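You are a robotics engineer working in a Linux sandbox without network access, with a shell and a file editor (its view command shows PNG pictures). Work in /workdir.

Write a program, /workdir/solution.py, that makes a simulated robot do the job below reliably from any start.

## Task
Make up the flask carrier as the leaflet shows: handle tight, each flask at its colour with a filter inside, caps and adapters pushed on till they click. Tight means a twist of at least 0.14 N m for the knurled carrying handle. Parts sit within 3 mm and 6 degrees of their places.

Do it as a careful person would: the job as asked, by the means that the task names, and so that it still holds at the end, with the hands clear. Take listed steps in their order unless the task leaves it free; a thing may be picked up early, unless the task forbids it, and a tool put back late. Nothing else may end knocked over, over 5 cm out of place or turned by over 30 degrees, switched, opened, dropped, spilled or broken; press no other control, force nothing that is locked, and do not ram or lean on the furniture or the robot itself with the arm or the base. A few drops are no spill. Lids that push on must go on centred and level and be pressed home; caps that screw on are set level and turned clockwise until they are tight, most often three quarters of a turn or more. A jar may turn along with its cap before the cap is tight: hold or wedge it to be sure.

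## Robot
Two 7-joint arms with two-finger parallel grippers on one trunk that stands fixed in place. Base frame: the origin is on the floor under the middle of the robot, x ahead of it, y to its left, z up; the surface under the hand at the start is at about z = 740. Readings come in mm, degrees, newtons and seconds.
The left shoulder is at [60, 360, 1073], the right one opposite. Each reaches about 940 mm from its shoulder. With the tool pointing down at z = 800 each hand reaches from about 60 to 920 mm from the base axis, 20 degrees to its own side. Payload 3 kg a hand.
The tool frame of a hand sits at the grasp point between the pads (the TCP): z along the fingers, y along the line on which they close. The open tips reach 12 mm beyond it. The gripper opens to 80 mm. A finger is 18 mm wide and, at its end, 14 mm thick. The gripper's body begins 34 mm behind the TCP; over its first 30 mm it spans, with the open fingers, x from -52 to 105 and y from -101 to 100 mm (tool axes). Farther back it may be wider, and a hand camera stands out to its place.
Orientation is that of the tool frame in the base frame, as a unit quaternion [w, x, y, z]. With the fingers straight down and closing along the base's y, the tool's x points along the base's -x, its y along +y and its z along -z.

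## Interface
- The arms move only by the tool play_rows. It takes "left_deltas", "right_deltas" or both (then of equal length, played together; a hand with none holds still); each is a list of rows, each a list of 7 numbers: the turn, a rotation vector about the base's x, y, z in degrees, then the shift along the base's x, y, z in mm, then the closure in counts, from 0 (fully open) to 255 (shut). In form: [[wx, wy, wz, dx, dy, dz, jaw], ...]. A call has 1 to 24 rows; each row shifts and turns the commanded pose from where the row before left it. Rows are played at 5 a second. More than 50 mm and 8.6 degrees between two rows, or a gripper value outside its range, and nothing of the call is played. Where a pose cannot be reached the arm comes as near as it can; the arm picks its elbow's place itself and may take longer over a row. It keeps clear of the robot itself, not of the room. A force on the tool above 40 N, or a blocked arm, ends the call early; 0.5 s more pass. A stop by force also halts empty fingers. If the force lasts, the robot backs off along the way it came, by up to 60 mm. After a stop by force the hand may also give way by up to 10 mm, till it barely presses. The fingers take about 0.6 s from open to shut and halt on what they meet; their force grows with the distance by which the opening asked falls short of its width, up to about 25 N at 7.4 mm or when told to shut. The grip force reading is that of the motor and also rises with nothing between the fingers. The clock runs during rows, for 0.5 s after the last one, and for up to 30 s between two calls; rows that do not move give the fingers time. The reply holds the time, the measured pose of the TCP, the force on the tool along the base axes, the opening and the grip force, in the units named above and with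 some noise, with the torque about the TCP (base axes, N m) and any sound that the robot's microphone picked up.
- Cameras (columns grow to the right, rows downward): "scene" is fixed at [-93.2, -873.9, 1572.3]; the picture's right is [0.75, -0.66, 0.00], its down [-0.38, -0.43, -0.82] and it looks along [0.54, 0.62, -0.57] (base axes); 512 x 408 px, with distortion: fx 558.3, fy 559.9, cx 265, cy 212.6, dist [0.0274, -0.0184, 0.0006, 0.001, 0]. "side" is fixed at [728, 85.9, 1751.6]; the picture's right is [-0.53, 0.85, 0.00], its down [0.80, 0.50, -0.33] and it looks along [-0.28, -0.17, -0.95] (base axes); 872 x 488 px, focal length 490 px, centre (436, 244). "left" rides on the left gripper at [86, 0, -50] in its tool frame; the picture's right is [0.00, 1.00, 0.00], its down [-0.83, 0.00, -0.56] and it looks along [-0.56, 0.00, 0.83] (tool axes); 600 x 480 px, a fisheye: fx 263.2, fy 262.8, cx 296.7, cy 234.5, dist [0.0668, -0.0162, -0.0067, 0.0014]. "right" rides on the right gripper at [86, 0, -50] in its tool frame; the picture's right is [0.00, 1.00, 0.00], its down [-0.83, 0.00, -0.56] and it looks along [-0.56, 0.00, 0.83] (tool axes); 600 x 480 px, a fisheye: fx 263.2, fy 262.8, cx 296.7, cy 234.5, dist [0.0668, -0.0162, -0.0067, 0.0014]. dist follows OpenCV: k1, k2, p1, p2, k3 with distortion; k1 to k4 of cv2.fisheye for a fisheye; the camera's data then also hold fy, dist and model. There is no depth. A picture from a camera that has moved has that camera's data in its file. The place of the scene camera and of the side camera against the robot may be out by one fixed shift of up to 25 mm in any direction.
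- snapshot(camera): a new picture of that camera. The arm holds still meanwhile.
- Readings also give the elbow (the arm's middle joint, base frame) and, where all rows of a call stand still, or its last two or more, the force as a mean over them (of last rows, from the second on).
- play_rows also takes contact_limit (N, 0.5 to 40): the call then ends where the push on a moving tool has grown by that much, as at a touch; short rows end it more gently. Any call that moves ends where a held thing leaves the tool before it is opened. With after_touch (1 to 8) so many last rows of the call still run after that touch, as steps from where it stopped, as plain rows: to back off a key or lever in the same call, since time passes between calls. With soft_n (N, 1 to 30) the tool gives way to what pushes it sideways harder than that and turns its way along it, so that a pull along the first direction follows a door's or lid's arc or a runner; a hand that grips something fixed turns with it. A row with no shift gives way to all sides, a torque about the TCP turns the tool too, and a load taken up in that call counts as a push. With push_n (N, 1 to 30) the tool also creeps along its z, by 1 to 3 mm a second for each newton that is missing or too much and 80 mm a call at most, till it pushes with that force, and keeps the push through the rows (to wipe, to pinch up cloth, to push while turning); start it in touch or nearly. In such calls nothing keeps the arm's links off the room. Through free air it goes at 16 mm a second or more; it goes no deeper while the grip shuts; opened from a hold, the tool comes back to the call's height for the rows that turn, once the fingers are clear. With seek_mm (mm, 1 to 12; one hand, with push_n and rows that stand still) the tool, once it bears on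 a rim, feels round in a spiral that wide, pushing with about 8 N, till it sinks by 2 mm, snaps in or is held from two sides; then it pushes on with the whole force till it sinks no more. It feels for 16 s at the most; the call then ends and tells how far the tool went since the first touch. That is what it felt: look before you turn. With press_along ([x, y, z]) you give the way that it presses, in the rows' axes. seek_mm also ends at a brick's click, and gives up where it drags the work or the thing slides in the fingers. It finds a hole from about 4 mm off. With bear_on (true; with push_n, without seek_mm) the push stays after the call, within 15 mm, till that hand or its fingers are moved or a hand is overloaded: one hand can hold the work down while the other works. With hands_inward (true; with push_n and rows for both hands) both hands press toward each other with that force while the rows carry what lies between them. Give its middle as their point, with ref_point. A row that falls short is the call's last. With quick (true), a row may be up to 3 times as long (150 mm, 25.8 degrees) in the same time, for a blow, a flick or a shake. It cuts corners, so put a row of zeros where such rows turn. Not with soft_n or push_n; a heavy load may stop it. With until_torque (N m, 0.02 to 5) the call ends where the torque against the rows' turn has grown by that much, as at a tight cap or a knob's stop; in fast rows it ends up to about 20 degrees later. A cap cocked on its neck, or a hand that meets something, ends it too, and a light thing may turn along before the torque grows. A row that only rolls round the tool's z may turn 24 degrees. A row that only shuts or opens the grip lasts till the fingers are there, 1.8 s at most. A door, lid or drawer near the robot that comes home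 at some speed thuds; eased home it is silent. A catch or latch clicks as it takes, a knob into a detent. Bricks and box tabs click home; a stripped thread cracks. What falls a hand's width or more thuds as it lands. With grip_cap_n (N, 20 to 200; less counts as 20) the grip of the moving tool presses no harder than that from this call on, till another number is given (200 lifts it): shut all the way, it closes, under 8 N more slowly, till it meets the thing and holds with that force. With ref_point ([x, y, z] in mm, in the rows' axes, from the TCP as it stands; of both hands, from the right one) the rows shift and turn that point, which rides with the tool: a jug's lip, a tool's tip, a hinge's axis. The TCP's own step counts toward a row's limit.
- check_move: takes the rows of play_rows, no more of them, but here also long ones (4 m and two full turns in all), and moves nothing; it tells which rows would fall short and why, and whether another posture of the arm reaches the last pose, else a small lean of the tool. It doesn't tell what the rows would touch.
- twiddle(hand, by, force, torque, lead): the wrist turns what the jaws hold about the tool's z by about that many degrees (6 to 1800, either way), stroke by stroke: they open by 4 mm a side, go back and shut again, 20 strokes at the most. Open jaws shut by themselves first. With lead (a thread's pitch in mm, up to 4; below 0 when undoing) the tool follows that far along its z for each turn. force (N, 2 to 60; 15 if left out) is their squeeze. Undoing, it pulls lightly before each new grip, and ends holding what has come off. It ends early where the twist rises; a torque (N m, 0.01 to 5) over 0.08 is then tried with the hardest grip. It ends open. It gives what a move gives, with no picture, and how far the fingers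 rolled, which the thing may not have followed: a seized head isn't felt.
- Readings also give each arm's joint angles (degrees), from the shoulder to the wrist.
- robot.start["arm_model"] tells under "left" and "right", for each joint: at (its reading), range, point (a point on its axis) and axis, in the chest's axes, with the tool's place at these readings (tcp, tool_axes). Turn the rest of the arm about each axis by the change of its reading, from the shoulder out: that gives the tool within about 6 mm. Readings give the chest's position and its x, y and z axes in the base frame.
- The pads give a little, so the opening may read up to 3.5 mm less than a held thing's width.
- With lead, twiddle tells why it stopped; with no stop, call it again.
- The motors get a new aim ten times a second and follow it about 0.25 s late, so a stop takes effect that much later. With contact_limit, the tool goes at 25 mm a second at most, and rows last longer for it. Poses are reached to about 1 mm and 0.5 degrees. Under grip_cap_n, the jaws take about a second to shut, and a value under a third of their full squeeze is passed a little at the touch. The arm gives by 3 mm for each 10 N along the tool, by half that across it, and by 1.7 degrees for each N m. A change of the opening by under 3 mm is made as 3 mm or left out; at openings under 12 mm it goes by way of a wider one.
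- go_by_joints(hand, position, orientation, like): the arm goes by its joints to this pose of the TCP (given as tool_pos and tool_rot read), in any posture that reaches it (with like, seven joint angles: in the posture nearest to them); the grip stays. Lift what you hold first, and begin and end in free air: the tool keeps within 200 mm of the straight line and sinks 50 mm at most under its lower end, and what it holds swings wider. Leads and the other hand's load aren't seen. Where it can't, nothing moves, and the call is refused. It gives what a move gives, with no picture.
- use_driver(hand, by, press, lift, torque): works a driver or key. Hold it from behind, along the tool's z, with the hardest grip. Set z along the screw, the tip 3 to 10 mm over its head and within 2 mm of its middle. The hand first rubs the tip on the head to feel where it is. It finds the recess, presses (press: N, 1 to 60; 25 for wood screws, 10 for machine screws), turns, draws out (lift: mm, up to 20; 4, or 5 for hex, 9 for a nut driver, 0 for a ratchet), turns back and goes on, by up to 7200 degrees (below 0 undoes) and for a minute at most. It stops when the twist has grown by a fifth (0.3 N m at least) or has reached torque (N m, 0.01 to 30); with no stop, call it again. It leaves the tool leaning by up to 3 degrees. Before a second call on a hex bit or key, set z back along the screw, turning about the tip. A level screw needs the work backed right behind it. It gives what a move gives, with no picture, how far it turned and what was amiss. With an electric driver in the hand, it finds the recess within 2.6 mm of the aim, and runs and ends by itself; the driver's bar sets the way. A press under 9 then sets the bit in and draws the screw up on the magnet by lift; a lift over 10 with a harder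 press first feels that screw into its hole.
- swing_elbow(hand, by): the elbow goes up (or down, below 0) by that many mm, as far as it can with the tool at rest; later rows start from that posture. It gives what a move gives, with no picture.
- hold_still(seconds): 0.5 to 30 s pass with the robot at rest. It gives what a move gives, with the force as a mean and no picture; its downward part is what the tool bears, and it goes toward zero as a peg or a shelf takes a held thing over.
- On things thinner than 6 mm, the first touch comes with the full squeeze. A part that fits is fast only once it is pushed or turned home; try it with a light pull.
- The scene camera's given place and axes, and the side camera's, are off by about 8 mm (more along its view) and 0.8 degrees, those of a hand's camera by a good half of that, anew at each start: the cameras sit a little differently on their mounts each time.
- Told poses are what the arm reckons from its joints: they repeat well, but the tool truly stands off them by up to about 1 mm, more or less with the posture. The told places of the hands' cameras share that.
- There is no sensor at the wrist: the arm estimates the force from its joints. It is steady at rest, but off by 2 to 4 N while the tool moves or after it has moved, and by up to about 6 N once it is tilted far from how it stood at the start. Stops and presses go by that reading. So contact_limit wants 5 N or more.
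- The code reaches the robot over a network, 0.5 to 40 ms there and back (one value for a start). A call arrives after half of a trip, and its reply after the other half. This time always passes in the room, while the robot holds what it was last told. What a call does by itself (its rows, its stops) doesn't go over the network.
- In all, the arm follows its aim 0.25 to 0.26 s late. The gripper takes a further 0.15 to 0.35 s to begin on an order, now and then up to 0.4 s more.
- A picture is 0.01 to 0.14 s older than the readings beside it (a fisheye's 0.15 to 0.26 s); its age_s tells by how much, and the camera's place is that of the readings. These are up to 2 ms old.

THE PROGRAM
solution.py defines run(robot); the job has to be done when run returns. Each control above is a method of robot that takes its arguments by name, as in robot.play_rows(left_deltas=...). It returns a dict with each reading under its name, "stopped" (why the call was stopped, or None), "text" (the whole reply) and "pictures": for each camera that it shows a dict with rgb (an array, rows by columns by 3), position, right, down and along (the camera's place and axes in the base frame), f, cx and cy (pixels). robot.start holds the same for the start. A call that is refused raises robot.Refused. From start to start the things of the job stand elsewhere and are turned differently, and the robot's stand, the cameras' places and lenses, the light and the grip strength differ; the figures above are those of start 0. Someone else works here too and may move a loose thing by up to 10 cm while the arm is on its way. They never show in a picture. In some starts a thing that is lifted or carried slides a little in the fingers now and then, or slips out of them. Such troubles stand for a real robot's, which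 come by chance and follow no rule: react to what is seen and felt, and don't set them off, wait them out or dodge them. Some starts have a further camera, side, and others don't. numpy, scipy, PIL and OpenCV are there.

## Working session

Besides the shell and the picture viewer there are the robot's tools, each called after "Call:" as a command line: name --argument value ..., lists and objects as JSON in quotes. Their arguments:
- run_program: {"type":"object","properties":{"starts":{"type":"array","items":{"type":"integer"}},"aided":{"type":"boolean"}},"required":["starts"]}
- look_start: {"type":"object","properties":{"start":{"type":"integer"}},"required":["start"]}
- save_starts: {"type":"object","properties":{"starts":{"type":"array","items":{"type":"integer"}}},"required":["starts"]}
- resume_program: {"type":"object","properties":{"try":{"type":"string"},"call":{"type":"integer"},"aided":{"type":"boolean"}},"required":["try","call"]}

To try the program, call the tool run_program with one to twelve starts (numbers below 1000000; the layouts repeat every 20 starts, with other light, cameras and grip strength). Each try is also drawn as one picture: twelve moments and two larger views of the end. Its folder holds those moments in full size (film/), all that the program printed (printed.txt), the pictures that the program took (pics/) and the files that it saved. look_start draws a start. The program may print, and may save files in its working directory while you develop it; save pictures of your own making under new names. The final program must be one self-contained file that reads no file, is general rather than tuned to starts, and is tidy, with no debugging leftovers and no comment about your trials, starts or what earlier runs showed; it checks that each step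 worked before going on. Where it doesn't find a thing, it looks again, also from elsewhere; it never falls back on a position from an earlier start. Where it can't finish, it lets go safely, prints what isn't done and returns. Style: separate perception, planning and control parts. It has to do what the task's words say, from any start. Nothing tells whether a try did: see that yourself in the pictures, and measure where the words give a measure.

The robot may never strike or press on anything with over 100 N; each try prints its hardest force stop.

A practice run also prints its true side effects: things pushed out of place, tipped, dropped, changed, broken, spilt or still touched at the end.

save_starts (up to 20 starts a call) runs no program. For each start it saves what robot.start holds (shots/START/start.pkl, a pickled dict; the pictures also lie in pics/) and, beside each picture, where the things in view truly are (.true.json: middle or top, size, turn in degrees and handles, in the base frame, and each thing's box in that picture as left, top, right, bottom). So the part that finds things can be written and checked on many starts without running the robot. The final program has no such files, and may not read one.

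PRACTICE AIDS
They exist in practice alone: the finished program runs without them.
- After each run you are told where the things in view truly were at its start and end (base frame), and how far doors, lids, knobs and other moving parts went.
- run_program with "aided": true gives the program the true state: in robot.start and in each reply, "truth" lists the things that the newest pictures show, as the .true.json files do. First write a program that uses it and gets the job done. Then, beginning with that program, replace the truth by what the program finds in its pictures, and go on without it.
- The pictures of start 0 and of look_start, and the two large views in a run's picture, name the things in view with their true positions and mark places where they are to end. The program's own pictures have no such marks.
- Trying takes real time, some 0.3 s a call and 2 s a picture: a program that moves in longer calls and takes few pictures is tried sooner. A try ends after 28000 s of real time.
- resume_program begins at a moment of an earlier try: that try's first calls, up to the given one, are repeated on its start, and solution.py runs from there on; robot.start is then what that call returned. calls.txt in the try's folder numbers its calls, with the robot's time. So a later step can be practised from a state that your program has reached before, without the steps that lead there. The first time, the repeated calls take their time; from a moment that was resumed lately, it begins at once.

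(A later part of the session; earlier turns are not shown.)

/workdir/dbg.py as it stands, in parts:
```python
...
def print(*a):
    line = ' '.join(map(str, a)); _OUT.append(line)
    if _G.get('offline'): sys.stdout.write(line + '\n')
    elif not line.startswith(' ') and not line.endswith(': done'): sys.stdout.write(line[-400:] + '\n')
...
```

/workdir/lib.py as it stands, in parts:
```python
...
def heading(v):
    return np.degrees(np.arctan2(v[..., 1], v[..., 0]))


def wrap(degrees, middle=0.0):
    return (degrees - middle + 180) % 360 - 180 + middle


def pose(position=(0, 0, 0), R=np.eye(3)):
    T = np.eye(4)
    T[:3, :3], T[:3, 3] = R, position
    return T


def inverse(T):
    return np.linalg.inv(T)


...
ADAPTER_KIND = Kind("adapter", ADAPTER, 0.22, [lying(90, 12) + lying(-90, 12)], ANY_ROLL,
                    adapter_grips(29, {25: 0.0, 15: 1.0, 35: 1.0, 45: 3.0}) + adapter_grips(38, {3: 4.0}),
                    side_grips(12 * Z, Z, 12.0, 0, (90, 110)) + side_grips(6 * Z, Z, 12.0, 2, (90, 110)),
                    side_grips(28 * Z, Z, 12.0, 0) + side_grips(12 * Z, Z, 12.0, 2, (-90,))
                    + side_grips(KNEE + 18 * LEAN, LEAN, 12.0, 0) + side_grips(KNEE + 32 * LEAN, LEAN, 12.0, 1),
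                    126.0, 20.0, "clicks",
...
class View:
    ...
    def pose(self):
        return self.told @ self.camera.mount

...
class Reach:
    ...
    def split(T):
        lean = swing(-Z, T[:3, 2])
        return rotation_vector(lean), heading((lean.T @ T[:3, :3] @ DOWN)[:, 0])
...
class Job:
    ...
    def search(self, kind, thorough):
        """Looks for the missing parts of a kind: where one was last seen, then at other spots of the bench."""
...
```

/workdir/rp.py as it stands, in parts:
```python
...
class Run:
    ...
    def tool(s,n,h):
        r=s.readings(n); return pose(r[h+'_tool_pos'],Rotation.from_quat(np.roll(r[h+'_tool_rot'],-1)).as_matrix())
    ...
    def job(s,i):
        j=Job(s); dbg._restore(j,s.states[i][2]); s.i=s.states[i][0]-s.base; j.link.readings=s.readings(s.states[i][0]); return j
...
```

```bash
cd /workdir && cat src/d_scene.py
```

```text
FLAT = (4, 4, 0.01, 0.01, 0.01, 2)  # slack of a thing that can only slide and turn on the bench
PLAIN, FAINT = 1.4, 0.7  # a part is plainly or faintly seen at so many times the quality that counts as seen
BENCH = np.array([[250.0, -580.0], [930.0, 470.0]])  # where the things of the job may be


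def round_about(point, reach):
    """The part of the bench within reach of a point, as its two corners."""
    return np.clip([point[:2] - reach, point[:2] + reach], *BENCH)


def right_way_round(T, views, others):
    """Of an adapter's pose and the same turned end for end, the one whose flange is where the pictures show it."""
    def merit(U):
        flange = fit(FLANGE, U, views, np.ones(6), pose(apply(U, FLANGE.middle)), others)
        return quality(ADAPTER, U, views, others) + quality(FLANGE, flange, views, others)
    return max((T, fit(ADAPTER, T @ END_FOR_END, views, (1.5, 1.5, 1, 3, 3, 3), others=others, rough=True)), key=merit)


def best_of(trials, favours=itertools.repeat(1.0)):
    """The best of some fits, each a quality and a pose. A favour makes a likelier fit count for more."""
    return max(zip(trials, favours), key=lambda entry: entry[0][0] * entry[1])[0]


class Scene:
    """What is known of the bench: the carrier with what is seated on it, the loose parts, and the rest."""

    def __init__(self):
        self.carrier = self.tray = self.mat = self.leaflet = None
        self.loose = []
        self.phantoms = []  # places where a part was expected and a close look showed none
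        self.seated = {}  # by (kind, colour of the well); the handle's colour is None

    def things(self, *without):
        everything = [self.carrier, self.tray, self.mat, self.leaflet, *self.loose, *self.seated.values()]
        return [thing for thing in everything if thing is not None and thing not in without]

    def loose_of(self, kind):
        return [thing for thing in self.loose if thing.kind is kind]

    def stack(self, colour):
        """What is seated in one well, from the bottom up."""
        return [thing for (_, well), thing in self.seated.items() if well == colour]

    def support(self, kind, colour):
        """The thing that takes a part."""
        if kind is ADAPTER_KIND:
            return self.seated[CAP_KIND, colour]
        return self.seated[FLASK_KINDS[colour], colour] if kind in (FILTER_KIND, CAP_KIND) else self.carrier

    def goal(self, kind, colour):
        """Where a part belongs. Adapters lean away from the carrier's labels."""
        T, support = self.carrier.pose @ pose((WELL_X.get(colour, 0.0), 0, kind.seat)), self.support(kind, colour)
        if support is not self.carrier:
            T[:2, 3] = apply(support.pose, support.shape.solids[-1].b)[:2]
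        return T

    def bench(self):
        """Two corners of the stretch round the fixtures that is sure to be bench, well back from its edges."""
        fixtures = np.vstack([thing.skin for thing in (self.carrier, self.tray, self.mat) if thing])[:, :2]
        return np.array([fixtures.min(axis=0) + (10, -150), fixtures.max(axis=0) + (100, 0)])

    def overhang(self, points):
        """How far some points reach beyond that stretch."""
        low, high = self.bench()
        return max(0.0, (low - points[:, :2]).max(), (points[:, :2] - high).max())

    def surface(self, points, inset=2.0):
        """The height of what is under each point: the bench, or a top of the mat, the tray or the carrier."""
        heights = np.full(len(points), TABLE_Z)
        for thing in filter(None, (self.mat, self.tray, self.carrier)):
            local = apply(inverse(thing.pose), points)
            for box in thing.shape.solids:
                inside = (local[:, :2] > box.low[:2] + inset) & (local[:, :2] < box.high[:2] - inset)
                over = inside.all(axis=1) & (local[:, 2] > box.high[2] - SHEET - 4)
                heights[over] = np.maximum(heights[over], TABLE_Z + box.high[2])
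        return heights

    def resting_places(self, corners, spacing):
        """A grid of points on the bench, the mat, the tray and the carrier."""
        places = grid((*corners[0], TABLE_Z + 100), (*corners[1], TABLE_Z + 100), spacing)
        places[:, 2] = self.surface(places, 0.0)
        return places

    def find_fixture(self, shape, turns, corners, views, sure):
        """The carrier, the tray, the mat or the leaflet, or None."""
        places = grid((*corners[0], TABLE_Z), (*corners[1], TABLE_Z), 6.0 if shape in (CARRIER, LEAFLET) else 4.0)
        poses = [fit(shape, T, views, FLAT, rough=True) for T in itertools.islice(candidates(shape, turns, places, views[:2], 2), 4)]
        best = max(poses, key=lambda T: quality(shape, T, views))
        return Thing(shape, best) if quality(shape, best, views) >= sure else None

    def move_carrier(self, T):
        change = T @ inverse(self.carrier.pose)
        for thing in (self.carrier, *self.seated.values()):
            thing.pose = rigid(change @ thing.pose)

    def find_carrier(self, views, corners, turns):
        found = self.find_fixture(CARRIER, turns, corners, views, 0.33)
        if found and self.carrier:
            self.move_carrier(found.pose)
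        self.carrier = self.carrier or found
        return found is not None

    def confirm_carrier(self, view, held=()):
        """Corrects the carrier's pose by a new view. False if it is not there."""
        others = self.things(self.carrier) + list(held)
        T = fit(CARRIER, self.carrier.pose, [view], (1.5, 1.5, 0.01, 0.01, 0.01, 0.5), others=others)
        if quality(CARRIER, T, [view], others) < 0.2:
            return False
        self.move_carrier(T)
        return True

    def _standing_in_holes(self, kind):
        """Yields guesses at parts of this kind that stand in the block's holes."""
        if kind is HANDLE_KIND:
            guesses = [pose(HANDLE_HOLE)]
        else:
            guesses = [pose(hole - X, turn(Y, 4) @ turn(Z, -90)) for hole in ADAPTER_HOLES if kind is ADAPTER_KIND]
        for guess in guesses if self.tray else ():
            yield Thing(kind.shape, self.tray.pose @ guess, kind, in_hole=True)

    def _refit(self, thing, guess, views, slack, rough=True):
        """Fits a loose part to some views, from a guess at its pose. Gives the quality and the pose."""
        others, frame, views = self.things(thing), None, nearest_views(views, thing.middle, 5)
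        if thing.in_hole:
            slack, frame = (0.7, 0.7, 0.3, 1, 1, 4 if thing.kind is ADAPTER_KIND else 0.01), pose(guess[:3, 3])
        T = fit(thing.shape, guess, views, slack, frame, others, rough)
        if thing.kind is ADAPTER_KIND and not thing.in_hole:
            T = right_way_round(T, views, others)
        return quality(thing.shape, T, views, others), T

    def _tumbled(self, thing, views):
        """The quality and the pose of a part that is about where it seemed to be, but turned in any way."""
        tops = self.resting_places(round_about(thing.middle, 24), 4.0)
        places = np.unique(np.vstack([tops, tops * (1, 1, 0) + TABLE_Z * Z]), axis=0)
        guesses = itertools.islice(candidates(thing.shape, thing.kind.tumbles, places, views, 3), 6)
        return best_of(self._refit(thing, guess, views, (3, 3, 4, 9, 9, 9)) for guess in guesses)

    def _lying_about(self, kind, turns, views, corners):
        """Yields guesses at parts of this kind that rest somewhere in one of the given ways, the likeliest first."""
        places = self.resting_places(corners, 2.5 if turns is UPRIGHT else 4.0)
        if self.leaflet:
            local = apply(inverse(self.leaflet.pose), places)
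            places = places[(np.abs(local[:, 1]) > 230) | (local[:, 2] > 22)]
        for T in candidates(kind.shape, turns, places, views, 3) if len(places) else ():
            yield Thing(kind.shape, T, kind)

    def _clashes(self, thing, share):
        """Whether a part would be the twin of one that is known, or have more than a share of it inside another thing."""
        twins = [other for other in self.loose_of(thing.kind) if np.linalg.norm(other.middle - thing.middle) < 16]
        solid = [other for other in self.things(thing, self.mat) if not (thing.in_hole and other is self.tray)]
        return bool(twins) or any(other.holds(thing.skin + 3 * Z * (other.kind is None)).mean() > share for other in solid)

    def discover(self, kind, views, corners, total, rigour=1.0):
        """Adds loose parts of a kind, as some views show them, till there are so many. Less rigour admits fainter ones."""
        doubtful, tried = [], []

        def lacking():
            return len(self.loose_of(kind)) < total

        def admit(merit, thing, least):
            least += 0.2 * sum(np.linalg.norm(thing.middle - place) < 12 for place in self.phantoms)
            if lacking() and merit >= least * thing.sure and not self._clashes(thing, 0.15):
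                self.loose.append(thing)
            elif merit >= 0.4 * thing.sure and not thing.in_hole:
                doubtful.append((merit, thing))

        for turns in [None] + kind.rests:
            tilt = {FILTER_KIND: 12, CAP_KIND: 6}.get(kind, 0.3) if turns is UPRIGHT else 10
            slack = (2.5, 2.5, 3, tilt, tilt, 0.01 if turns is UPRIGHT else 6)
            guesses = self._lying_about(kind, turns, views, corners) if turns else self._standing_in_holes(kind)
            guesses = (guess for guess in guesses if not self._clashes(guess, 0.3))
            for _ in range(3):
                found = []
                for thing in itertools.islice(guesses, 7 if lacking() else 0):
                    merit, thing.pose = self._refit(thing, thing.pose, views, slack)
                    found.append((merit, thing))
                for merit, thing in sorted(found, key=lambda entry: -entry[0]):
                    admit(merit, thing, rigour if thing.in_hole else 1.0 if turns is UPRIGHT else PLAIN)
        for merit, thing in sorted(doubtful, key=lambda entry: -entry[0]):
            fresh = len(tried) < 4 and all(np.linalg.norm(thing.middle - place) > 20 for place in tried)
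            if lacking() and fresh and not self._clashes(thing, 0.3):
                tried.append(thing.middle)
                merit, thing.pose = best_of([(merit, thing.pose), self._tumbled(thing, views)], (1.2, 1.0))
                admit(merit, thing, rigour)

    def confirm(self, thing, views):
        """Corrects a loose part's pose by close views. False if it is no longer there."""
        spin = 0.01 if thing.kind is not ADAPTER_KIND and thing.tilt < 45 else 3
        tilt = 0.2 if thing.kind in FLASK_KINDS.values() and thing.tilt < 10 else 2.0 * len(views)
        loosely = (0.8 * len(views) ** 2, tilt, tilt, spin)
        trials = [self._refit(thing, thing.pose, views, (1.5, 1.5, *loosely), rough=False),
                  self._refit(thing, thing.pose, views, (7, 7, *loosely))]
        merit, T = best_of(trials, (1.15, 1.0))
        if thing.tilt > 10:
            if merit < PLAIN * thing.sure and len(views) > 1:
                merit, T = best_of([(merit, T), self._tumbled(thing, views)], (1.15, 1.0))
            at_rest = self._refit(thing, toppled(thing.shape, T, self.surface), views, (3, 3, 0.3, 0.4, 0.4, spin))
            merit, T = best_of([(merit, T), at_rest], (1.0, 1.15))
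        if merit < 0.8 * thing.sure:
            self.phantoms.append(thing.middle)
            return False
        thing.pose = T
        return True

    def confirm_held(self, thing, grip, *views):
        """Corrects the pose of a part that may have slid, swung or rolled between the pads. The first view is its hand's."""
        others, hand, trials = self.things(thing), views[0].tool, []
        narrowed = views[0].opening / grip.width if thing.kind.soft else 1.0
        squash = hand @ np.diag([1, narrowed, 1, 1]) @ inverse(hand)
        axis = thing.pose[:3, :3] @ grip.axis
        across = unit(np.cross(hand[:3, 1], axis))
        frame = pose(apply(thing.pose, grip.point), np.column_stack([across, np.cross(axis, across), axis]))
        roll = 4.0 if thing.kind is ADAPTER_KIND else 0.01
        for slack in ((0.3, 0.2, 0.3, 0.3, 0.6, roll), (3, 0.3, 5, 1, 8, 2 * roll), (6, 0.3, 9, 1, 16, 3 * roll)):
            T = fit(thing.shape, squash @ thing.pose, views, slack, frame, others, rough=slack[0] > 1)
            trials.append((quality(thing.shape, T, views, others), T))
        merit, T = best_of(trials, (1.2, 1.0, 0.9))
        thing.pose = rigid(inverse(squash) @ T)
        return merit

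    def confirm_support(self, thing, view, held):
        """Corrects by a view where a seated part stands in the play of its well."""
        others = self.things(thing) + [held]
        T = fit(thing.shape, thing.pose, [view], (1.2, 1.2, 0.2, 0.2, 0.2, 0.01), others=others)
        if quality(thing.shape, T, [view], others) >= FAINT * thing.sure:
            thing.pose = T

    def confirm_seated(self, thing, views):
        """Measures how a part sits that has just been put in its place. Gives how well it is seen there, from FAINT to PLAIN."""
        others, trials = self.things(thing), []
        roll = 6.0 if thing.kind is ADAPTER_KIND else 0.01
        for slack in ((1, 1, 0.6, 0.6, 0.6, roll), (1.5, 1.5, 4, 6, 6, 2 * roll), (2, 2, 4, 16, 16, 2 * roll)):
            T = fit(thing.shape, thing.pose, views, slack, pose(thing.pose[:3, 3]), others, rough=slack[2] > 1)
            trials.append((quality(thing.shape, T, views, others), T))
        merit, T = best_of(trials, (1.25, 1.0, 1.0))
        if merit >= FAINT * thing.sure:
            thing.pose = T
        return merit / thing.sure

    def flaw(self, thing, colour, leeway=1.0):
        """What is wrong with how a seated part sits, or None. Less leeway finds smaller faults too."""
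        off = inverse(self.goal(thing.kind, colour)) @ thing.pose
        if abs(off[2, 3]) > 2.7 * leeway:
            return f"it sits {off[2, 3]:.0f} mm too high"
        if thing.tilt > 4 * leeway:
            return f"it leans by {thing.tilt:.0f} degrees"
        if thing.kind is ADAPTER_KIND and abs(heading(off[:3, 0])) > 2.5 * leeway:
            return f"it is turned by {heading(off[:3, 0]):.0f} degrees"
        return None
```

```bash
cd /workdir && grep -n "adapter" runs/027_start115/debug.txt | sed -n 1,200p | cut -c1-220 | tail -70
```

```text
4:       adapter hole at [ 661.9 -308.6  788.7] tilt 4.6
5:       adapter hole at [ 667.3 -392.2  788.4] tilt 4.7
6:       adapter  at [ 742.7 -446.6  747.3] tilt 88.5
7:       adapter  at [ 737.4 -224.4  746.6] tilt 93.0
177:   #574 t891 == state 13: adapter at red
189:   #622 t956 seated adapter 1.1 q 0.25 dz 0.3  at [767.6 -94.  910.4] tilt 0.3
190:   #628 t961 seated adapter 1.7 q 0.37 dz 0.0  at [767.6 -94.8 910.1] tilt 0.3
191:adapter at red: it is turned by 3 degrees
192:   #628 t961 == state 14: adapter at red
193:adapter at red: no way to take it again was found
194:   #628 t961 == state 15: adapter at red
195:adapter at red: no way to take it again was found
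196:   #628 t961 == state 16: adapter at red
197:adapter at red: no way to take it again was found
198:   #628 t961 == state 17: adapter at blue
210:   #671 t1021 seated adapter 0.9 q 0.20 dz 0.3  at [706.3 -85.  910.4] tilt 0.3
211:   #678 t1028 seated adapter 1.6 q 0.34 dz 0.2  at [706.2 -85.1 910.3] tilt 0.2
212:   #678 t1028 == state 18: adapter at yellow
223:   #719 t1085 == state 19: adapter at yellow
232:   #751 t1124 seated adapter 2.5 q 0.54 dz 0.5  at [612.8 -71.8 910.6] tilt 0.2
233:   #757 t1130 seated adapter 2.1 q 0.46 dz 0.8  at [613.1 -72.1 910.9] tilt 0.3
234:adapter at yellow: it is turned by 4 degrees
235:   #757 t1130 == state 20: adapter at yellow
236:   #760 t1135 seated adapter 2.2 q 0.49 dz 0.7  at [613.3 -71.9 910.8] tilt 0.4
238:   #774 t1150 seated adapter 2.5 q 0.54 dz 0.4  at [611.8 -71.6 910.4] tilt 0.2
239:   #774 t1150 == state 21: adapter at green
251:   #818 t1219 == state 22: adapter at green
260:   #852 t1259 seated adapter 2.3 q 0.50 dz 0.5  at [552.7 -62.8 910.6] tilt 0.2
261:Not done: adapter at red
```

```bash
cd /workdir && sed -n 177,261p runs/027_start115/debug.txt | cut -c1-200; cat src/z_debug.py | sed -n 40,162p
```

```text
   #574 t891 == state 13: adapter at red
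   #574 t891 choose 2.6s right tilt -3 pt [ 0.  0. 50.] depth 0.0 open 30.0 yaw -178 lean 2 cost 21.4
   #580 t904 confirm True q 0.21 at [ 661.9 -308.7  788.9] tilt 4.3
   #588 t914 took w 11.7 F 27.9 right tilt -3 pt [ 0.  0. 50.] depth 0.0 open 30.0 yaw -178 lean 1 cost 19.3
   #592 t921 held q 0.54 moved [-0.1  0.5 -0.1] at [765.4 -96.4 975. ] tilt 0.1
   #592 t921 carrier True q 0.82 yaw 171.2 at [661.7 -60.5 758. ] tilt 0.0
   #592 t921 support cap q 0.48 at [769.  -77.1 862.5] tilt 0.1
   #594 t924 held q 0.52 moved [-0.1  0.2 -0.1] at [766.5 -94.8 942.2] tilt 0.0
   #594 t924 carrier True q 0.80 yaw 171.3 at [661.7 -60.3 758. ] tilt 0.0
   #594 t924 support cap q 0.46 at [769.1 -76.6 862.5] tilt 0.1
   #614 t946 [play_rows] stopped=None heard=snap
   #618 t951 lower -0.4 True 940.5:-0 938.1:-1 936.0:-0 934.2:-2 932.0:-0 929.3:2 927.9:6 924.5:3 922.1:5 921.6:7 921.3:8 921.0:10 920.5:12 920.2:13 919.8:14 916.1:10* 916.0:12 916.0:13 915.9:14 916.0
   #622 t956 seated adapter 1.1 q 0.25 dz 0.3  at [767.6 -94.  910.4] tilt 0.3
   #628 t961 seated adapter 1.7 q 0.37 dz 0.0  at [767.6 -94.8 910.1] tilt 0.3
adapter at red: it is turned by 3 degrees
   #628 t961 == state 14: adapter at red
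adapter at red: no way to take it again was found
   #628 t961 == state 15: adapter at red
adapter at red: no way to take it again was found
   #628 t961 == state 16: adapter at red
adapter at red: no way to take it again was found
   #628 t961 == state 17: adapter at blue
   #628 t961 choose 2.2s right tilt -15 pt [ 0.  0. 43.] depth 0.0 open 30.0 yaw -178 lean 10 cost 10.7
   #632 t972 confirm True q 0.23 at [ 666.4 -392.2  788.8] tilt 3.7
   #637 t979 took w 12.1 F 27.8 right tilt -15 pt [ 0.  0. 43.] depth 0.0 open 30.0 yaw -176 lean 11 cost 8.8
   #641 t986 held q 0.39 moved [-0.1  0.2 -0.2] at [706.5 -85.9 975.4] tilt 0.4
   #641 t986 carrier True q 0.82 yaw 170.9 at [661.8 -59.8 758. ] tilt 0.0
   #641 t986 support cap q 0.38 at [708.8 -67.5 863.1] tilt 0.4
   #643 t989 held q 0.37 moved [-0.1 -0.3 -0.1] at [707.4 -85.6 941.5] tilt 0.3
   #643 t989 carrier True q 0.81 yaw 171.3 at [661.6 -60.3 758. ] tilt 0.0
   #643 t989 support cap q 0.41 at [708.8 -67.7 863.1] tilt 0.4
   #663 t1012 [play_rows] stopped=None heard=snap
   #667 t1016 lower -0.1 True 933.6:1 931.5:1 929.6:1 927.6:1 925.1:1 923.3:1 921.6:4 917.5:4 915.4:6 914.3:9 914.0:9 913.7:10 913.3:12 913.1:14 912.6:15 908.8:11* 908.7:13 908.6:15 908.6:16 908.6:11 
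   #671 t1021 seated adapter 0.9 q 0.20 dz 0.3  at [706.3 -85.  910.4] tilt 0.3
   #678 t1028 seated adapter 1.6 q 0.34 dz 0.2  at [706.2 -85.1 910.3] tilt 0.2
   #678 t1028 == state 18: adapter at yellow
   #678 t1028 choose 2.1s right tilt 90 pt [ 0.  0. 12.] depth 7.5 open 30.0 yaw -31 lean 3 cost 18.1
   #684 t1040 confirm True q 0.33 at [ 737.3 -225.5  748.1] tilt 89.9
   #692 t1051 took w 11.3 F 27.7 right tilt 90 pt [ 0.  0. 12.] depth 7.5 open 30.0 yaw -31 lean 0 cost 17.4
   #694 t1053 held q 0.28 moved [0.  0.1 0.9] at [ 737.1 -225.2  801.3] tilt 89.8
   #703 t1068 held q 0.33 moved [-0.  -0.1 -0.6] at [ 563.1   -4.  1031. ] tilt 47.0
   #706 t1070 held q 0.34 moved [ 0.  -0.1 -0.2] at [ 563.2   -4.1 1031.1] tilt 47.1
   #706 t1070 show left tilt 15 pt [ 0.  0. 43.] depth 0.0 open 26.0 yaw -173 lean 59 cost 5.0
   #714 t1080 took w 12.1 F 28.2 left tilt 15 pt [ 0.  0. 43.] depth 0.0 open 26.0 yaw -173 lean 59 cost 5.0
   #718 t1083 held q 0.40 moved [ 0.2 -0.4 -0.1] at [ 563.2   -3.8 1030.8] tilt 47.3
   #719 t1085 hand_over True 1.3s
   #719 t1085 == state 19: adapter at yellow
   #724 t1092 held q 0.49 moved [0.1 0.3 0.2] at [612.1 -70.  974.8] tilt 0.5
   #724 t1092 carrier True q 0.57 yaw 171.4 at [661.4 -61.8 758. ] tilt 0.0
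   #724 t1092 support cap q 0.34 at [614.5 -54.5 862.8] tilt 0.2
   #726 t1095 held q 0.43 moved [ 0.1 -0.4  0.1] at [612.5 -71.7 941.7] tilt 0.1
   #726 t1095 carrier True q 0.61 yaw 171.3 at [661.5 -61.9 758. ] tilt 0.0
   #726 t1095 support cap q 0.37 at [614.8 -54.2 862.8] tilt 0.2
   #742 t1113 [play_rows] stopped=None heard=snap
   #747 t1119 lower 1.3 True 934.3:0 932.1:1 930.2:0 928.1:-0 925.7:1 924.6:2 923.2:4 919.7:3 917.3:4 915.8:9 915.5:9 915.4:10 914.9:12 910.9:9* 910.9:11 910.8:13 910.7:13 910.5:14 910.5:11 F [-1.9  0
   #751 t1124 seated adapter 2.5 q 0.54 dz 0.5  at [612.8 -71.8 910.6] tilt 0.2
   #757 t1130 seated adapter 2.1 q 0.46 dz 0.8  at [613.1 -72.1 910.9] tilt 0.3
adapter at yellow: it is turned by 4 degrees
   #757 t1130 == state 20: adapter at yellow
   #760 t1135 seated adapter 2.2 q 0.49 dz 0.7  at [613.3 -71.9 910.8] tilt 0.4
   #768 t1144 took w 11.7 F 28.0 left tilt 25 pt [ 0.  0. 44.] depth 0.0 open 30.0 yaw -94 lean 25 cost 5.4
   #774 t1150 seated adapter 2.5 q 0.54 dz 0.4  at [611.8 -71.6 910.4] tilt 0.2
   #774 t1150 == state 21: adapter at green
   #774 t1150 choose 1.8s right tilt 0 pt [ 0.  1. 46.] depth 0.0 open 1.0 yaw -10 lean 0 cost 36.5
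   #782 t1163 confirm True q 0.28 at [ 742.8 -447.3  748.1] tilt 89.8
   #785 t1172 confirm True q 0.29 at [ 742.7 -445.8  748. ] tilt 90.0
   #793 t1190 took w 11.3 F 28.0 right tilt 90 pt [0. 0. 6.] depth 7.5 open 19.0 yaw 30 lean 0 cost 23.5
   #795 t1192 held q 0.30 moved [-1.1  0.1  0.9] at [ 743.2 -444.8  800.9] tilt 91.6
   #802 t1202 held q 0.31 moved [ 2.2 -0.7 -2.6] at [ 592.3  -10.3 1016.5] tilt 48.9
   #805 t1204 held q 0.35 moved [-0.3 -0.1  0.2] at [ 592.5  -10.  1016.5] tilt 49.1
   #805 t1204 show left tilt 25 pt [ 0.  0. 44.] depth 0.0 open 26.0 yaw -6 lean 47 cost 2.8
   #813 t1214 took w 12.1 F 28.6 left tilt 25 pt [ 0.  0. 44.] depth 0.0 open 26.0 yaw -6 lean 47 cost 2.8
   #817 t1217 held q 0.47 moved [-0.   0.5 -0.1] at [ 592.6   -9.6 1016.2] tilt 48.9
   #818 t1219 hand_over True 1.3s
   #818 t1219 == state 22: adapter at green
   #823 t1226 held q 0.49 moved [ 0.1 -1.2  0.1] at [551.2 -62.  974.6] tilt 0.5
   #823 t1226 carrier True q 0.54 yaw 171.3 at [661.4 -61.8 758. ] tilt 0.0
   #823 t1226 support cap q 0.34 at [554.8 -45.1 862.7] tilt 0.2
   #825 t1228 held q 0.55 moved [0.  0.3 0. ] at [552.1 -62.7 942.2] tilt 0.3
   #825 t1228 carrier True q 0.57 yaw 171.3 at [661.6 -62.1 758. ] tilt 0.0
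   #825 t1228 support cap q 0.36 at [555.1 -45.2 862.8] tilt 0.2
   #844 t1250 [play_rows] stopped=None heard=snap
   #848 t1254 lower 1.2 True 935.1:-1 932.8:-1 930.7:1 928.6:-1 926.6:-0 924.9:-0 923.3:3 920.1:3 918.0:3 917.3:5 916.8:7 916.6:8 916.1:9 915.5:12 915.1:13 911.2:8* 911.1:9 911.0:11 911.0:13 911.0:7 F
   #852 t1259 seated adapter 2.3 q 0.50 dz 0.5  at [552.7 -62.8 910.6] tilt 0.2
Not done: adapter at red
    if 'done' not in st['job']: job.done = set(job.scene.seated); job.fastened = set(job.done)
    for s, d in st['arms'].items():
        job.arms[s].camera.mount = d.pop('mount'); job.arms[s].camera.gains = d.pop('gains', job.arms[s].camera.gains); vars(job.arms[s]).update(d)
def _strip(r):
    r = dict(r); r['pictures'] = {c: {k: v for k, v in p.items() if k != 'rgb'} for c, p in r.get('pictures', {}).items()}; r.pop('text', None); return r
class _Spy:
    def __init__(s, robot, start):
        s.r, s.start, s.Refused, s.log, s.states, s.truth, s.t, s.base = robot, start, robot.Refused, [], [], start.get('truth', []), start.get('time', 0), 0
    def __getattr__(s, name):
        def f(**k):
            try: r = getattr(s.r, name)(**k)
            except s.Refused as e:
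                s.log.append((name, k, str(e))); raise
            s.log.append((name, k, _strip(r))); s.t = r.get('time', s.t)
            if name == 'snapshot': s.truth = r.get('truth', []); _watch(s)
            if name == 'check_move' and 'in reach' not in r['text']: _say('[check]', r['text'][:260])
            if name == 'go_by_joints': _say('[go_by_joints]', r.get(k['hand'] + '_joint angles'), r.get(k['hand'] + '_tool_pos'))
            if r.get('stopped') or r.get('heard'): _say(f"[{name}] stopped={str(r.get('stopped'))[:150]} heard={r.get('heard')}")
            return r
        return f
def _say(*a): print(f"   #{_G['spy'].base + len(_G['spy'].log)} t{_G['spy'].t:.0f}", *a)
_OUT = []
def print(*a):
    line = ' '.join(map(str, a)); _OUT.append(line)
    if _G.get('offline'): sys.stdout.write(line + '\n')
    elif not line.startswith(' ') and not line.endswith(': done'): sys.stdout.write(line[-400:] + '\n')
def _watch(s):
    known = _G.setdefault('known', {}); job = _G.get('job')
    for t in s.truth:
        c = np.array(t['centre']); ps = known.setdefault(t['name'], [])
        hands = [a for a in job.arms.values() if np.linalg.norm(a.pose[:3, 3] - c) < 75 and a.part] if job else []
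        if hands and hands[0].part and _true(hands[0].part) is t and np.linalg.norm(hands[0].part.middle - c) < 30:
            a = hands[0]; _say(f"   in hand: true {np.round(apply(inverse(a.pose), c), 1)} tilt {t['tilt']} believed {np.round(apply(a.held, a.part.shape.middle), 1)} w {a.opening}")
        elif not any(np.linalg.norm(c - p) < 3.5 for p in ps):
            if s.log: _say('   NEW POS', t['name'], c, 'yaw', t['yaw'], 'tilt', t['tilt'])
            ps.append(c)
_KEY = {'handle': 'handle', 'filter': 'filter', 'cap': 'rubber cap', 'adapter': 'adapter'}
def _true(thing):
    n = thing.kind.name if thing.kind else 'carrier'
    key = _KEY.get(n, n.replace(' flask', '-taped'))
    ts = [t for t in _G['spy'].truth if key in t['name']]
    return min(ts, key=lambda t: np.linalg.norm(np.array(t['centre']) - thing.middle)) if ts else None
def _err(thing):
    t = _true(thing); s = f"at {np.round(thing.middle, 1)} tilt {thing.tilt:.1f}"
    if t and np.linalg.norm(thing.middle - t['centre']) < 40: s += f" | err {np.round(thing.middle - t['centre'], 1)} true tilt {t.get('tilt')}"
    return s
def _wrap(cls, name, after=None, before=None):
    old = getattr(cls, name)
    def new(self, *a, **k):
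        if before: before(self, *a, **k)
        t = time.process_time(); r = old(self, *a, **k)
        if after: after(self, r, time.process_time() - t, *a, **k)
        return r
    setattr(cls, name, new)
def _save():
    s = _G['spy']
    if not _G.get('offline'): open('debug.txt', 'w').write('\n'.join(_OUT) + '\n')
    if not _G.get('offline'): pickle.dump(dict(start=_strip(s.start), log=s.log, states=s.states, base=s.base, start_rgb={h: s.start['pictures'][h]['rgb'] for h in SIDES}), open('log.pkl', 'wb'))
def _before_attempt(job, kind, colour):
    _G['job'] = job; s = _G['spy']; s.states.append((s.base + len(s.log), step_name(kind, colour), _state(job))); _say(f"== state {len(s.states) - 1}: {step_name(kind, colour)}")
def _after_survey(job, r, dt):
    if ONLY == 0: _before_attempt(job, HANDLE_KIND, None)
    _G['spy'].truth = _G['spy'].start.get('truth', [])
    _say(f"survey cpu {dt:.0f}", {s: np.round(a.camera.mount[:3, 3], 1).tolist() for s, a in job.arms.items()}, 'fixtures', [t and np.round(t.middle).tolist() for t in (job.scene.tray, job.scene.mat, job.scene.leaflet)])
    for t in [job.scene.carrier] + job.scene.loose: print('      ', t.kind.name if t.kind else 'carrier', 'hole' * t.in_hole, _err(t))
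def _g(p): return f"{p.side} tilt {p.grip.tilt} pt {np.round(p.grip.point)} depth {p.grip.depth} open {p.opening} yaw {heading(-p.tool[:3, 0]):.0f} lean {angle_between(p.tool[:3, 2], -Z):.0f} cost {p.cost:.1f}"
def _hook():
    _wrap(Job, 'attempt', before=_before_attempt)
    _wrap(Job, 'survey', _after_survey)
    _wrap(Job, 'choose', lambda j, r, dt, *a: _say(f"choose {dt:.1f}s {_g(r[1])}"))
    _wrap(Job, 'show', lambda j, r, dt, *a: _say(f"show {r and _g(r)}"))
    _wrap(Job, 'set_down', lambda j, r, dt, *a, **k: _say(f"set_down {r} {dt:.1f}s", r and _err(j.scene.loose[-1])))
    _wrap(Job, 'hand_over', lambda j, r, dt, *a: _say(f"hand_over {r} {dt:.1f}s"))
    _wrap(Arm, 'slide', lambda a, r, dt, t, st: _say(f"slid {np.round(r)} of {np.sum(st, axis=0)}"))
    _wrap(Scene, 'confirm', lambda sc, r, dt, th, vs: _say(f"confirm {r} q {quality(th.shape, th.pose, vs, sc.things(th)):.2f}", _err(th)))
    _wrap(Scene, 'confirm_held', lambda sc, r, dt, th, g, *v: _say(f"held q {r:.2f} moved {np.round(apply(inverse(v[0].tool), th.middle) - apply(inverse(v[0].tool), _G['m']), 1)}", _err(th)), lambda sc, th, *v: _G.update(m=th.middle))
    _wrap(Scene, 'confirm_seated', lambda sc, r, dt, th, vs: _say(f"seated {th.kind.name} {r:.1f} q {quality(th.shape, th.pose, vs, sc.things(th)):.2f} dz {th.pose[2, 3] - TABLE_Z - th.kind.seat:.1f}", _yaw(sc, th), _err(th)))
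    _wrap(Scene, 'confirm_support', lambda sc, r, dt, th, v, h: _say(f"support {th.kind.name} q {quality(th.shape, th.pose, [v], sc.things(th) + [h]):.2f}", _err(th)))
    _wrap(Scene, 'discover', lambda sc, r, dt, k, v, c, n, *a: _say(f"discover {k.name} {len(sc.loose_of(k))}/{n} {dt:.0f}s") if len(sc.loose_of(k)) < n or _G['spy'].states else None)
    _wrap(Scene, 'confirm_carrier', lambda sc, r, dt, v, h=(): _say(f"carrier {r} q {quality(CARRIER, sc.carrier.pose, [v], sc.things(sc.carrier) + list(h)):.2f} yaw {heading(sc.carrier.pose[:3, 0]):.1f}", _err(sc.carrier)))
    _wrap(Arm, 'take', lambda a, r, dt, p, g: _say(f"took w {a.opening} F {a.reading('finger_force')} {_g(g)}") or (EXTRA and a.look()))
    _wrap(Arm, 'twist_felt', lambda a, r, dt, *k: _say('twist', np.round(r, 2).tolist()))
    _wrap(Arm, 'feel', lambda a, r, dt, *d: _G.setdefault('feel', []).append('P' * (len(d) > 1) + f"{a.pose[2, 3]:.1f}:{r:.0f}" + '*' * bool(a.link.readings.get('heard'))))
    _wrap(Arm, 'lower', lambda a, r, dt, *k: _say('lower', np.round(r[0], 1), r[1], ' '.join(_G.pop('feel')), 'F', a.reading('mean force').round(1)))
    if UNWIND:
        old_survey = Job.survey
        def survey(job):
            old_survey(job); a = job.arms['left']; job.go(a, pose((520, 200, 1000), turn(Z, -150) @ DOWN)); a.unwind(shifted(PARKED['left'], 50 * Z))
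        Job.survey = survey
    if OFFSET:
        old = Job.line_up
        def line_up(job, arm, *a):
            d = old(job, arm, *a); arm.move(shifted(arm.pose, np.array(OFFSET))); return d
        Job.line_up = line_up
def _yaw(sc, th):
    t = _true(th)
    return f"yaw {wrap(heading(th.pose[:3, 0]) - heading(sc.carrier.pose[:3, 0])):.1f} true {t and wrap(t['yaw'] - heading(sc.carrier.pose[:3, 0])):.1f}" if th.kind is ADAPTER_KIND and t else ''
_run = run
def run(robot):
    np.set_printoptions(suppress=True, precision=1)
    start = robot.start
    if RESUME:
        old = pickle.load(open(f'/workdir/runs/{RESUME[0]}/log.pkl', 'rb')); n, name, blob = old['states'][RESUME[1]]
        start = {**old['start'], **start, 'arm_model': old['start']['arm_model'], 'pictures': {h: dict(old['start']['pictures'][h], rgb=old['start_rgb'][h]) for h in SIDES}}
        last = [r for _, _, r in old['log'][:n - old['base']] if isinstance(r, dict) and 'left_tool_pos' in r]
        if last and 'left_tool_pos' not in robot.start: start.update({k: v for k, v in last[-1].items() if k != 'pictures'})
    spy = _G['spy'] = _Spy(robot, start)
    _watch(spy)
    if RESUME:
        spy.base = n; Job.survey = lambda job: _restore(job, blob)
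    do = Job.do_step
    def do_step(job, kind, colour):
        if (kind, colour) in job.done: return
        _G['n'] = _G.get('n', 0) + 1
        if ONLY is not None and _G['n'] > ONLY: raise Setback('enough')
        do(job, kind, colour)
    Job.do_step = do_step
    _hook(); t = time.process_time()
    try: _run(spy)
    except Exception:
        if _G.get('offline'): raise
        print(traceback.format_exc())
    _say(f"end cpu {time.process_time() - t:.0f}"); _save()
```

```bash
cd /workdir && cat > t52.py <<'E'
from rp import *
import re
rows=[]
for d in sorted(glob.glob('runs/02[2-9]_*')+glob.glob('runs/03*')):
    name=os.path.basename(d)
    try: R=Run(name)
    except Exception as e: continue
    if R.base: continue
    txt=open(d+'/debug.txt').read().split('\n')
    grip=None; last=None
    for i,l in enumerate(txt):
        m=re.search(r'#(\d+).* took w ([\d.]+) F \S+ (\w+) tilt (\S+) pt \[(.*?)\]',l)
        if m: grip=(m[3],m[4],m[5].split()[-1],m[2])
        if '== state' in l: step=l.split(': ')[-1]; sidx=int(re.search(r'state (\d+)',l)[1])
        m=re.search(r'#(\d+) t\d+ lower \S+ True',l)
        if m and 'adapter' in step:
            n=int(m[1]); T=R.tool(n,grip[0]); col=step.split()[-1]
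            if sidx+1<len(R.states): j=R.job(sidx+1); th=j.scene.seated.get((ADAPTER_KIND,col))
            else: continue
            if th is None: continue
            cy=heading(j.scene.carrier.pose[:3,0]); ty=heading(T[:3,1])
            bel=(cy-ty+90)%180-90; meas=wrap(heading(th.pose[:3,0])-cy)
            tr=None
            for l2 in txt[i+1:i+12]:
                if '== state' in l2: break
                m2=re.search(r'seated adapter.* true (\S+)',l2)
                if m2 and 'yaw' in l2: 
                    m3=re.search(r'yaw \S+ true (\S+)',l2); tr=float(m3[1])
            out=np.degrees(np.arctan2(*( (inverse(T)@th.pose)[:3,1][[1,0]])))
            print(f'{name} {col:6} {grip[0]:5} tilt {grip[1]:>4} pt {grip[2]:>4} w {grip[3]} believed roll {bel:5.1f} measured err {meas:5.1f} true err {tr} => actual roll {bel+(meas if tr is None else tr):5.1f} leanx {out:.0f}')
E
python3 t52.py 2>&1 | tail -80
```

```text
022_start42 red    right tilt   25 pt  44. w 11.8 believed roll  -2.4 measured err   1.3 true err 2.1 => actual roll  -0.3 leanx -179
022_start42 blue   left  tilt  -15 pt  43. w 11.7 believed roll  -0.9 measured err   1.6 true err 2.3 => actual roll   1.4 leanx -1
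022_start42 yellow left  tilt   -3 pt  50. w 11.7 believed roll  -7.9 measured err   5.5 true err 8.3 => actual roll   0.4 leanx 2
022_start45 red    right tilt   25 pt  44. w 12.0 believed roll  -0.8 measured err   0.6 true err -0.2 => actual roll  -1.0 leanx -180
022_start45 blue   right tilt   25 pt  44. w 12.0 believed roll  -1.0 measured err   0.9 true err 0.8 => actual roll  -0.2 leanx -180
022_start45 yellow left  tilt  -15 pt  43. w 12.0 believed roll   0.5 measured err  -2.4 true err -1.1 => actual roll  -0.6 leanx 2
022_start48 red    right tilt   15 pt  43. w 11.5 believed roll   0.1 measured err   0.4 true err 0.7 => actual roll   0.8 leanx 180
022_start48 blue   right tilt   25 pt  44. w 11.9 believed roll  -0.5 measured err   0.8 true err 0.7 => actual roll   0.2 leanx 180
022_start48 yellow right tilt   25 pt  44. w 11.5 believed roll  -0.0 measured err  -0.9 true err 0.7 => actual roll   0.7 leanx -179
022_start56 red    right tilt   25 pt  44. w 11.9 believed roll   9.0 measured err  -7.5 true err -6.4 => actual roll   2.6 leanx 178
022_start56 blue   right tilt   25 pt  44. w 11.9 believed roll   0.2 measured err  -0.8 true err 0.5 => actual roll   0.7 leanx -179
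022_start56 yellow left  tilt  -15 pt  43. w 11.9 believed roll  -0.0 measured err   2.1 true err 3.3 => actual roll   3.3 leanx -2
023_start57 red    right tilt   35 pt  42. w 12.0 believed roll -12.5 measured err  -3.3 true err -4.6 => actual roll -17.1 leanx -161
023_start57 blue   right tilt   25 pt  44. w 12.0 believed roll   1.0 measured err  -0.6 true err -0.5 => actual roll   0.5 leanx 180
023_start57 yellow left  tilt   15 pt  43. w 12.0 believed roll  -0.7 measured err  -0.8 true err -0.5 => actual roll  -1.2 leanx -178
023_start58 red    right tilt   15 pt  43. w 12.0 believed roll  -0.5 measured err   1.0 true err 0.4 => actual roll  -0.1 leanx 179
023_start59 red    left  tilt   25 pt  44. w 11.8 believed roll   3.0 measured err  -2.2 true err -3.4 => actual roll  -0.4 leanx 179
023_start59 blue   right tilt  -15 pt  43. w 12.2 believed roll  -0.4 measured err   0.9 true err 0.5 => actual roll   0.1 leanx -1
023_start59 yellow left  tilt   25 pt  44. w 12.2 believed roll   1.0 measured err  -2.0 true err 0.6 => actual roll   1.6 leanx -179
023_start59 green  left  tilt   25 pt  44. w 11.8 believed roll   4.9 measured err  -4.3 true err -4.6 => actual roll   0.3 leanx 179
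023_start68 red    right tilt   25 pt  44. w 11.8 believed roll  -0.5 measured err   0.0 true err -0.3 => actual roll  -0.8 leanx -179
023_start68 blue   right tilt   25 pt  44. w 11.7 believed roll   0.3 measured err   1.1 true err 0.8 => actual roll   1.1 leanx 179
023_start68 yellow right tilt   25 pt  44. w 11.8 believed roll  -0.3 measured err   0.8 true err 0.7 => actual roll   0.4 leanx 179
024_start76 red    right tilt   25 pt  44. w 12.0 believed roll   1.4 measured err  -1.3 true err -0.5 => actual roll   0.9 leanx 180
024_start76 blue   right tilt   25 pt  44. w 12.0 believed roll  -3.1 measured err   1.3 true err -0.5 => actual roll  -3.6 leanx -178
024_start76 yellow left  tilt   15 pt  43. w 12.0 believed roll  -0.6 measured err   0.0 true err -0.4 => actual roll  -1.0 leanx -179
024_start78 red    right tilt   15 pt  43. w 12.0 believed roll  -2.0 measured err   1.6 true err 1.7 => actual roll  -0.3 leanx -180
024_start78 blue   right tilt    3 pt  50. w 11.8 believed roll  -1.3 measured err   1.8 true err 1.7 => actual roll   0.4 leanx 180
024_start78 yellow right tilt    3 pt  50. w 11.8 believed roll   1.1 measured err  -0.8 true err -0.3 => actual roll   0.8 leanx 180
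025_start69 red    right tilt   15 pt  43. w 12.2 believed roll   1.3 measured err   0.4 true err 1.0 => actual roll   2.3 leanx 178
025_start69 blue   right tilt   25 pt  44. w 12.2 believed roll  -1.2 measured err   0.9 true err 1.1 => actual roll  -0.1 leanx -180
025_start69 yellow right tilt   25 pt  44. w 12.2 believed roll   1.3 measured err   0.2 true err 0.9 => actual roll   2.2 leanx 178
025_start71 red    right tilt  -15 pt  43. w 11.8 believed roll  -1.6 measured err  -0.8 true err -1.8 => actual roll  -3.4 leanx 2
025_start71 blue   right tilt  -25 pt  44. w 11.8 believed roll  -2.3 measured err   0.4 true err -0.8 => actual roll  -3.1 leanx 2
025_start71 yellow left  tilt   15 pt  43. w 11.8 believed roll  -3.4 measured err   4.1 true err 0.1 => actual roll  -3.3 leanx 179
025_start73 red    right tilt   25 pt  44. w 11.8 believed roll  -1.3 measured err   1.5 true err 0.7 => actual roll  -0.6 leanx 180
025_start73 blue   right tilt   25 pt  44. w 11.8 believed roll   0.4 measured err  -0.0 true err -0.2 => actual roll   0.2 leanx 180
025_start73 yellow right tilt   25 pt  44. w 11.8 believed roll  -0.1 measured err  -0.4 true err -0.3 => actual roll  -0.4 leanx -179
025_start74 red    right tilt    3 pt  50. w 11.8 believed roll  -1.5 measured err   1.0 true err 70.0 => actual roll  68.5 leanx -180
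025_start74 blue   right tilt  -25 pt  44. w 12.0 believed roll   1.5 measured err  -1.0 true err -0.9 => actual roll   0.6 leanx -1
025_start74 yellow right tilt  -25 pt  44. w 12.0 believed roll   1.5 measured err  -0.9 true err -0.8 => actual roll   0.7 leanx -1
027_start100 red    left  tilt   25 pt  44. w 12.0 believed roll   1.5 measured err  -1.5 true err None => actual roll  -0.0 leanx -180
027_start100 blue   left  tilt   25 pt  44. w 12.0 believed roll   1.6 measured err  -1.7 true err None => actual roll  -0.2 leanx -180
027_start100 yellow left  tilt   25 pt  44. w 11.7 believed roll  -1.2 measured err  -0.9 true err None => actual roll  -2.1 leanx -178
027_start102 red    right tilt   25 pt  44. w 12.1 believed roll  -0.2 measured err  -1.1 true err None => actual roll  -1.4 leanx -179
027_start102 blue   left  tilt  -15 pt  43. w 12.1 believed roll   4.8 measured err  -5.7 true err None => actual roll  -0.9 leanx 1
027_start102 yellow right tilt   25 pt  44. w 11.9 believed roll   1.0 measured err  -3.0 true err None => actual roll  -1.9 leanx -178
027_start103 red    right tilt    3 pt  50. w 11.7 believed roll  -0.7 measured err   0.0 true err None => actual roll  -0.7 leanx -179
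027_start103 blue   right tilt   25 pt  44. w 11.7 believed roll  -0.4 measured err   0.4 true err None => actual roll   0.0 leanx 180
027_start103 yellow right tilt   25 pt  44. w 11.7 believed roll  -0.1 measured err  -0.3 true err None => actual roll  -0.3 leanx -180
027_start115 red    right tilt   -3 pt  50. w 11.7 believed roll  -2.8 measured err   3.0 true err None => actual roll   0.2 leanx -0
027_start115 blue   right tilt  -15 pt  43. w 12.1 believed roll   0.5 measured err  -1.8 true err None => actual roll  -1.4 leanx 1
027_start115 yellow left  tilt   15 pt  43. w 12.1 believed roll  -1.3 measured err   4.2 true err None => actual roll   2.8 leanx 177
```

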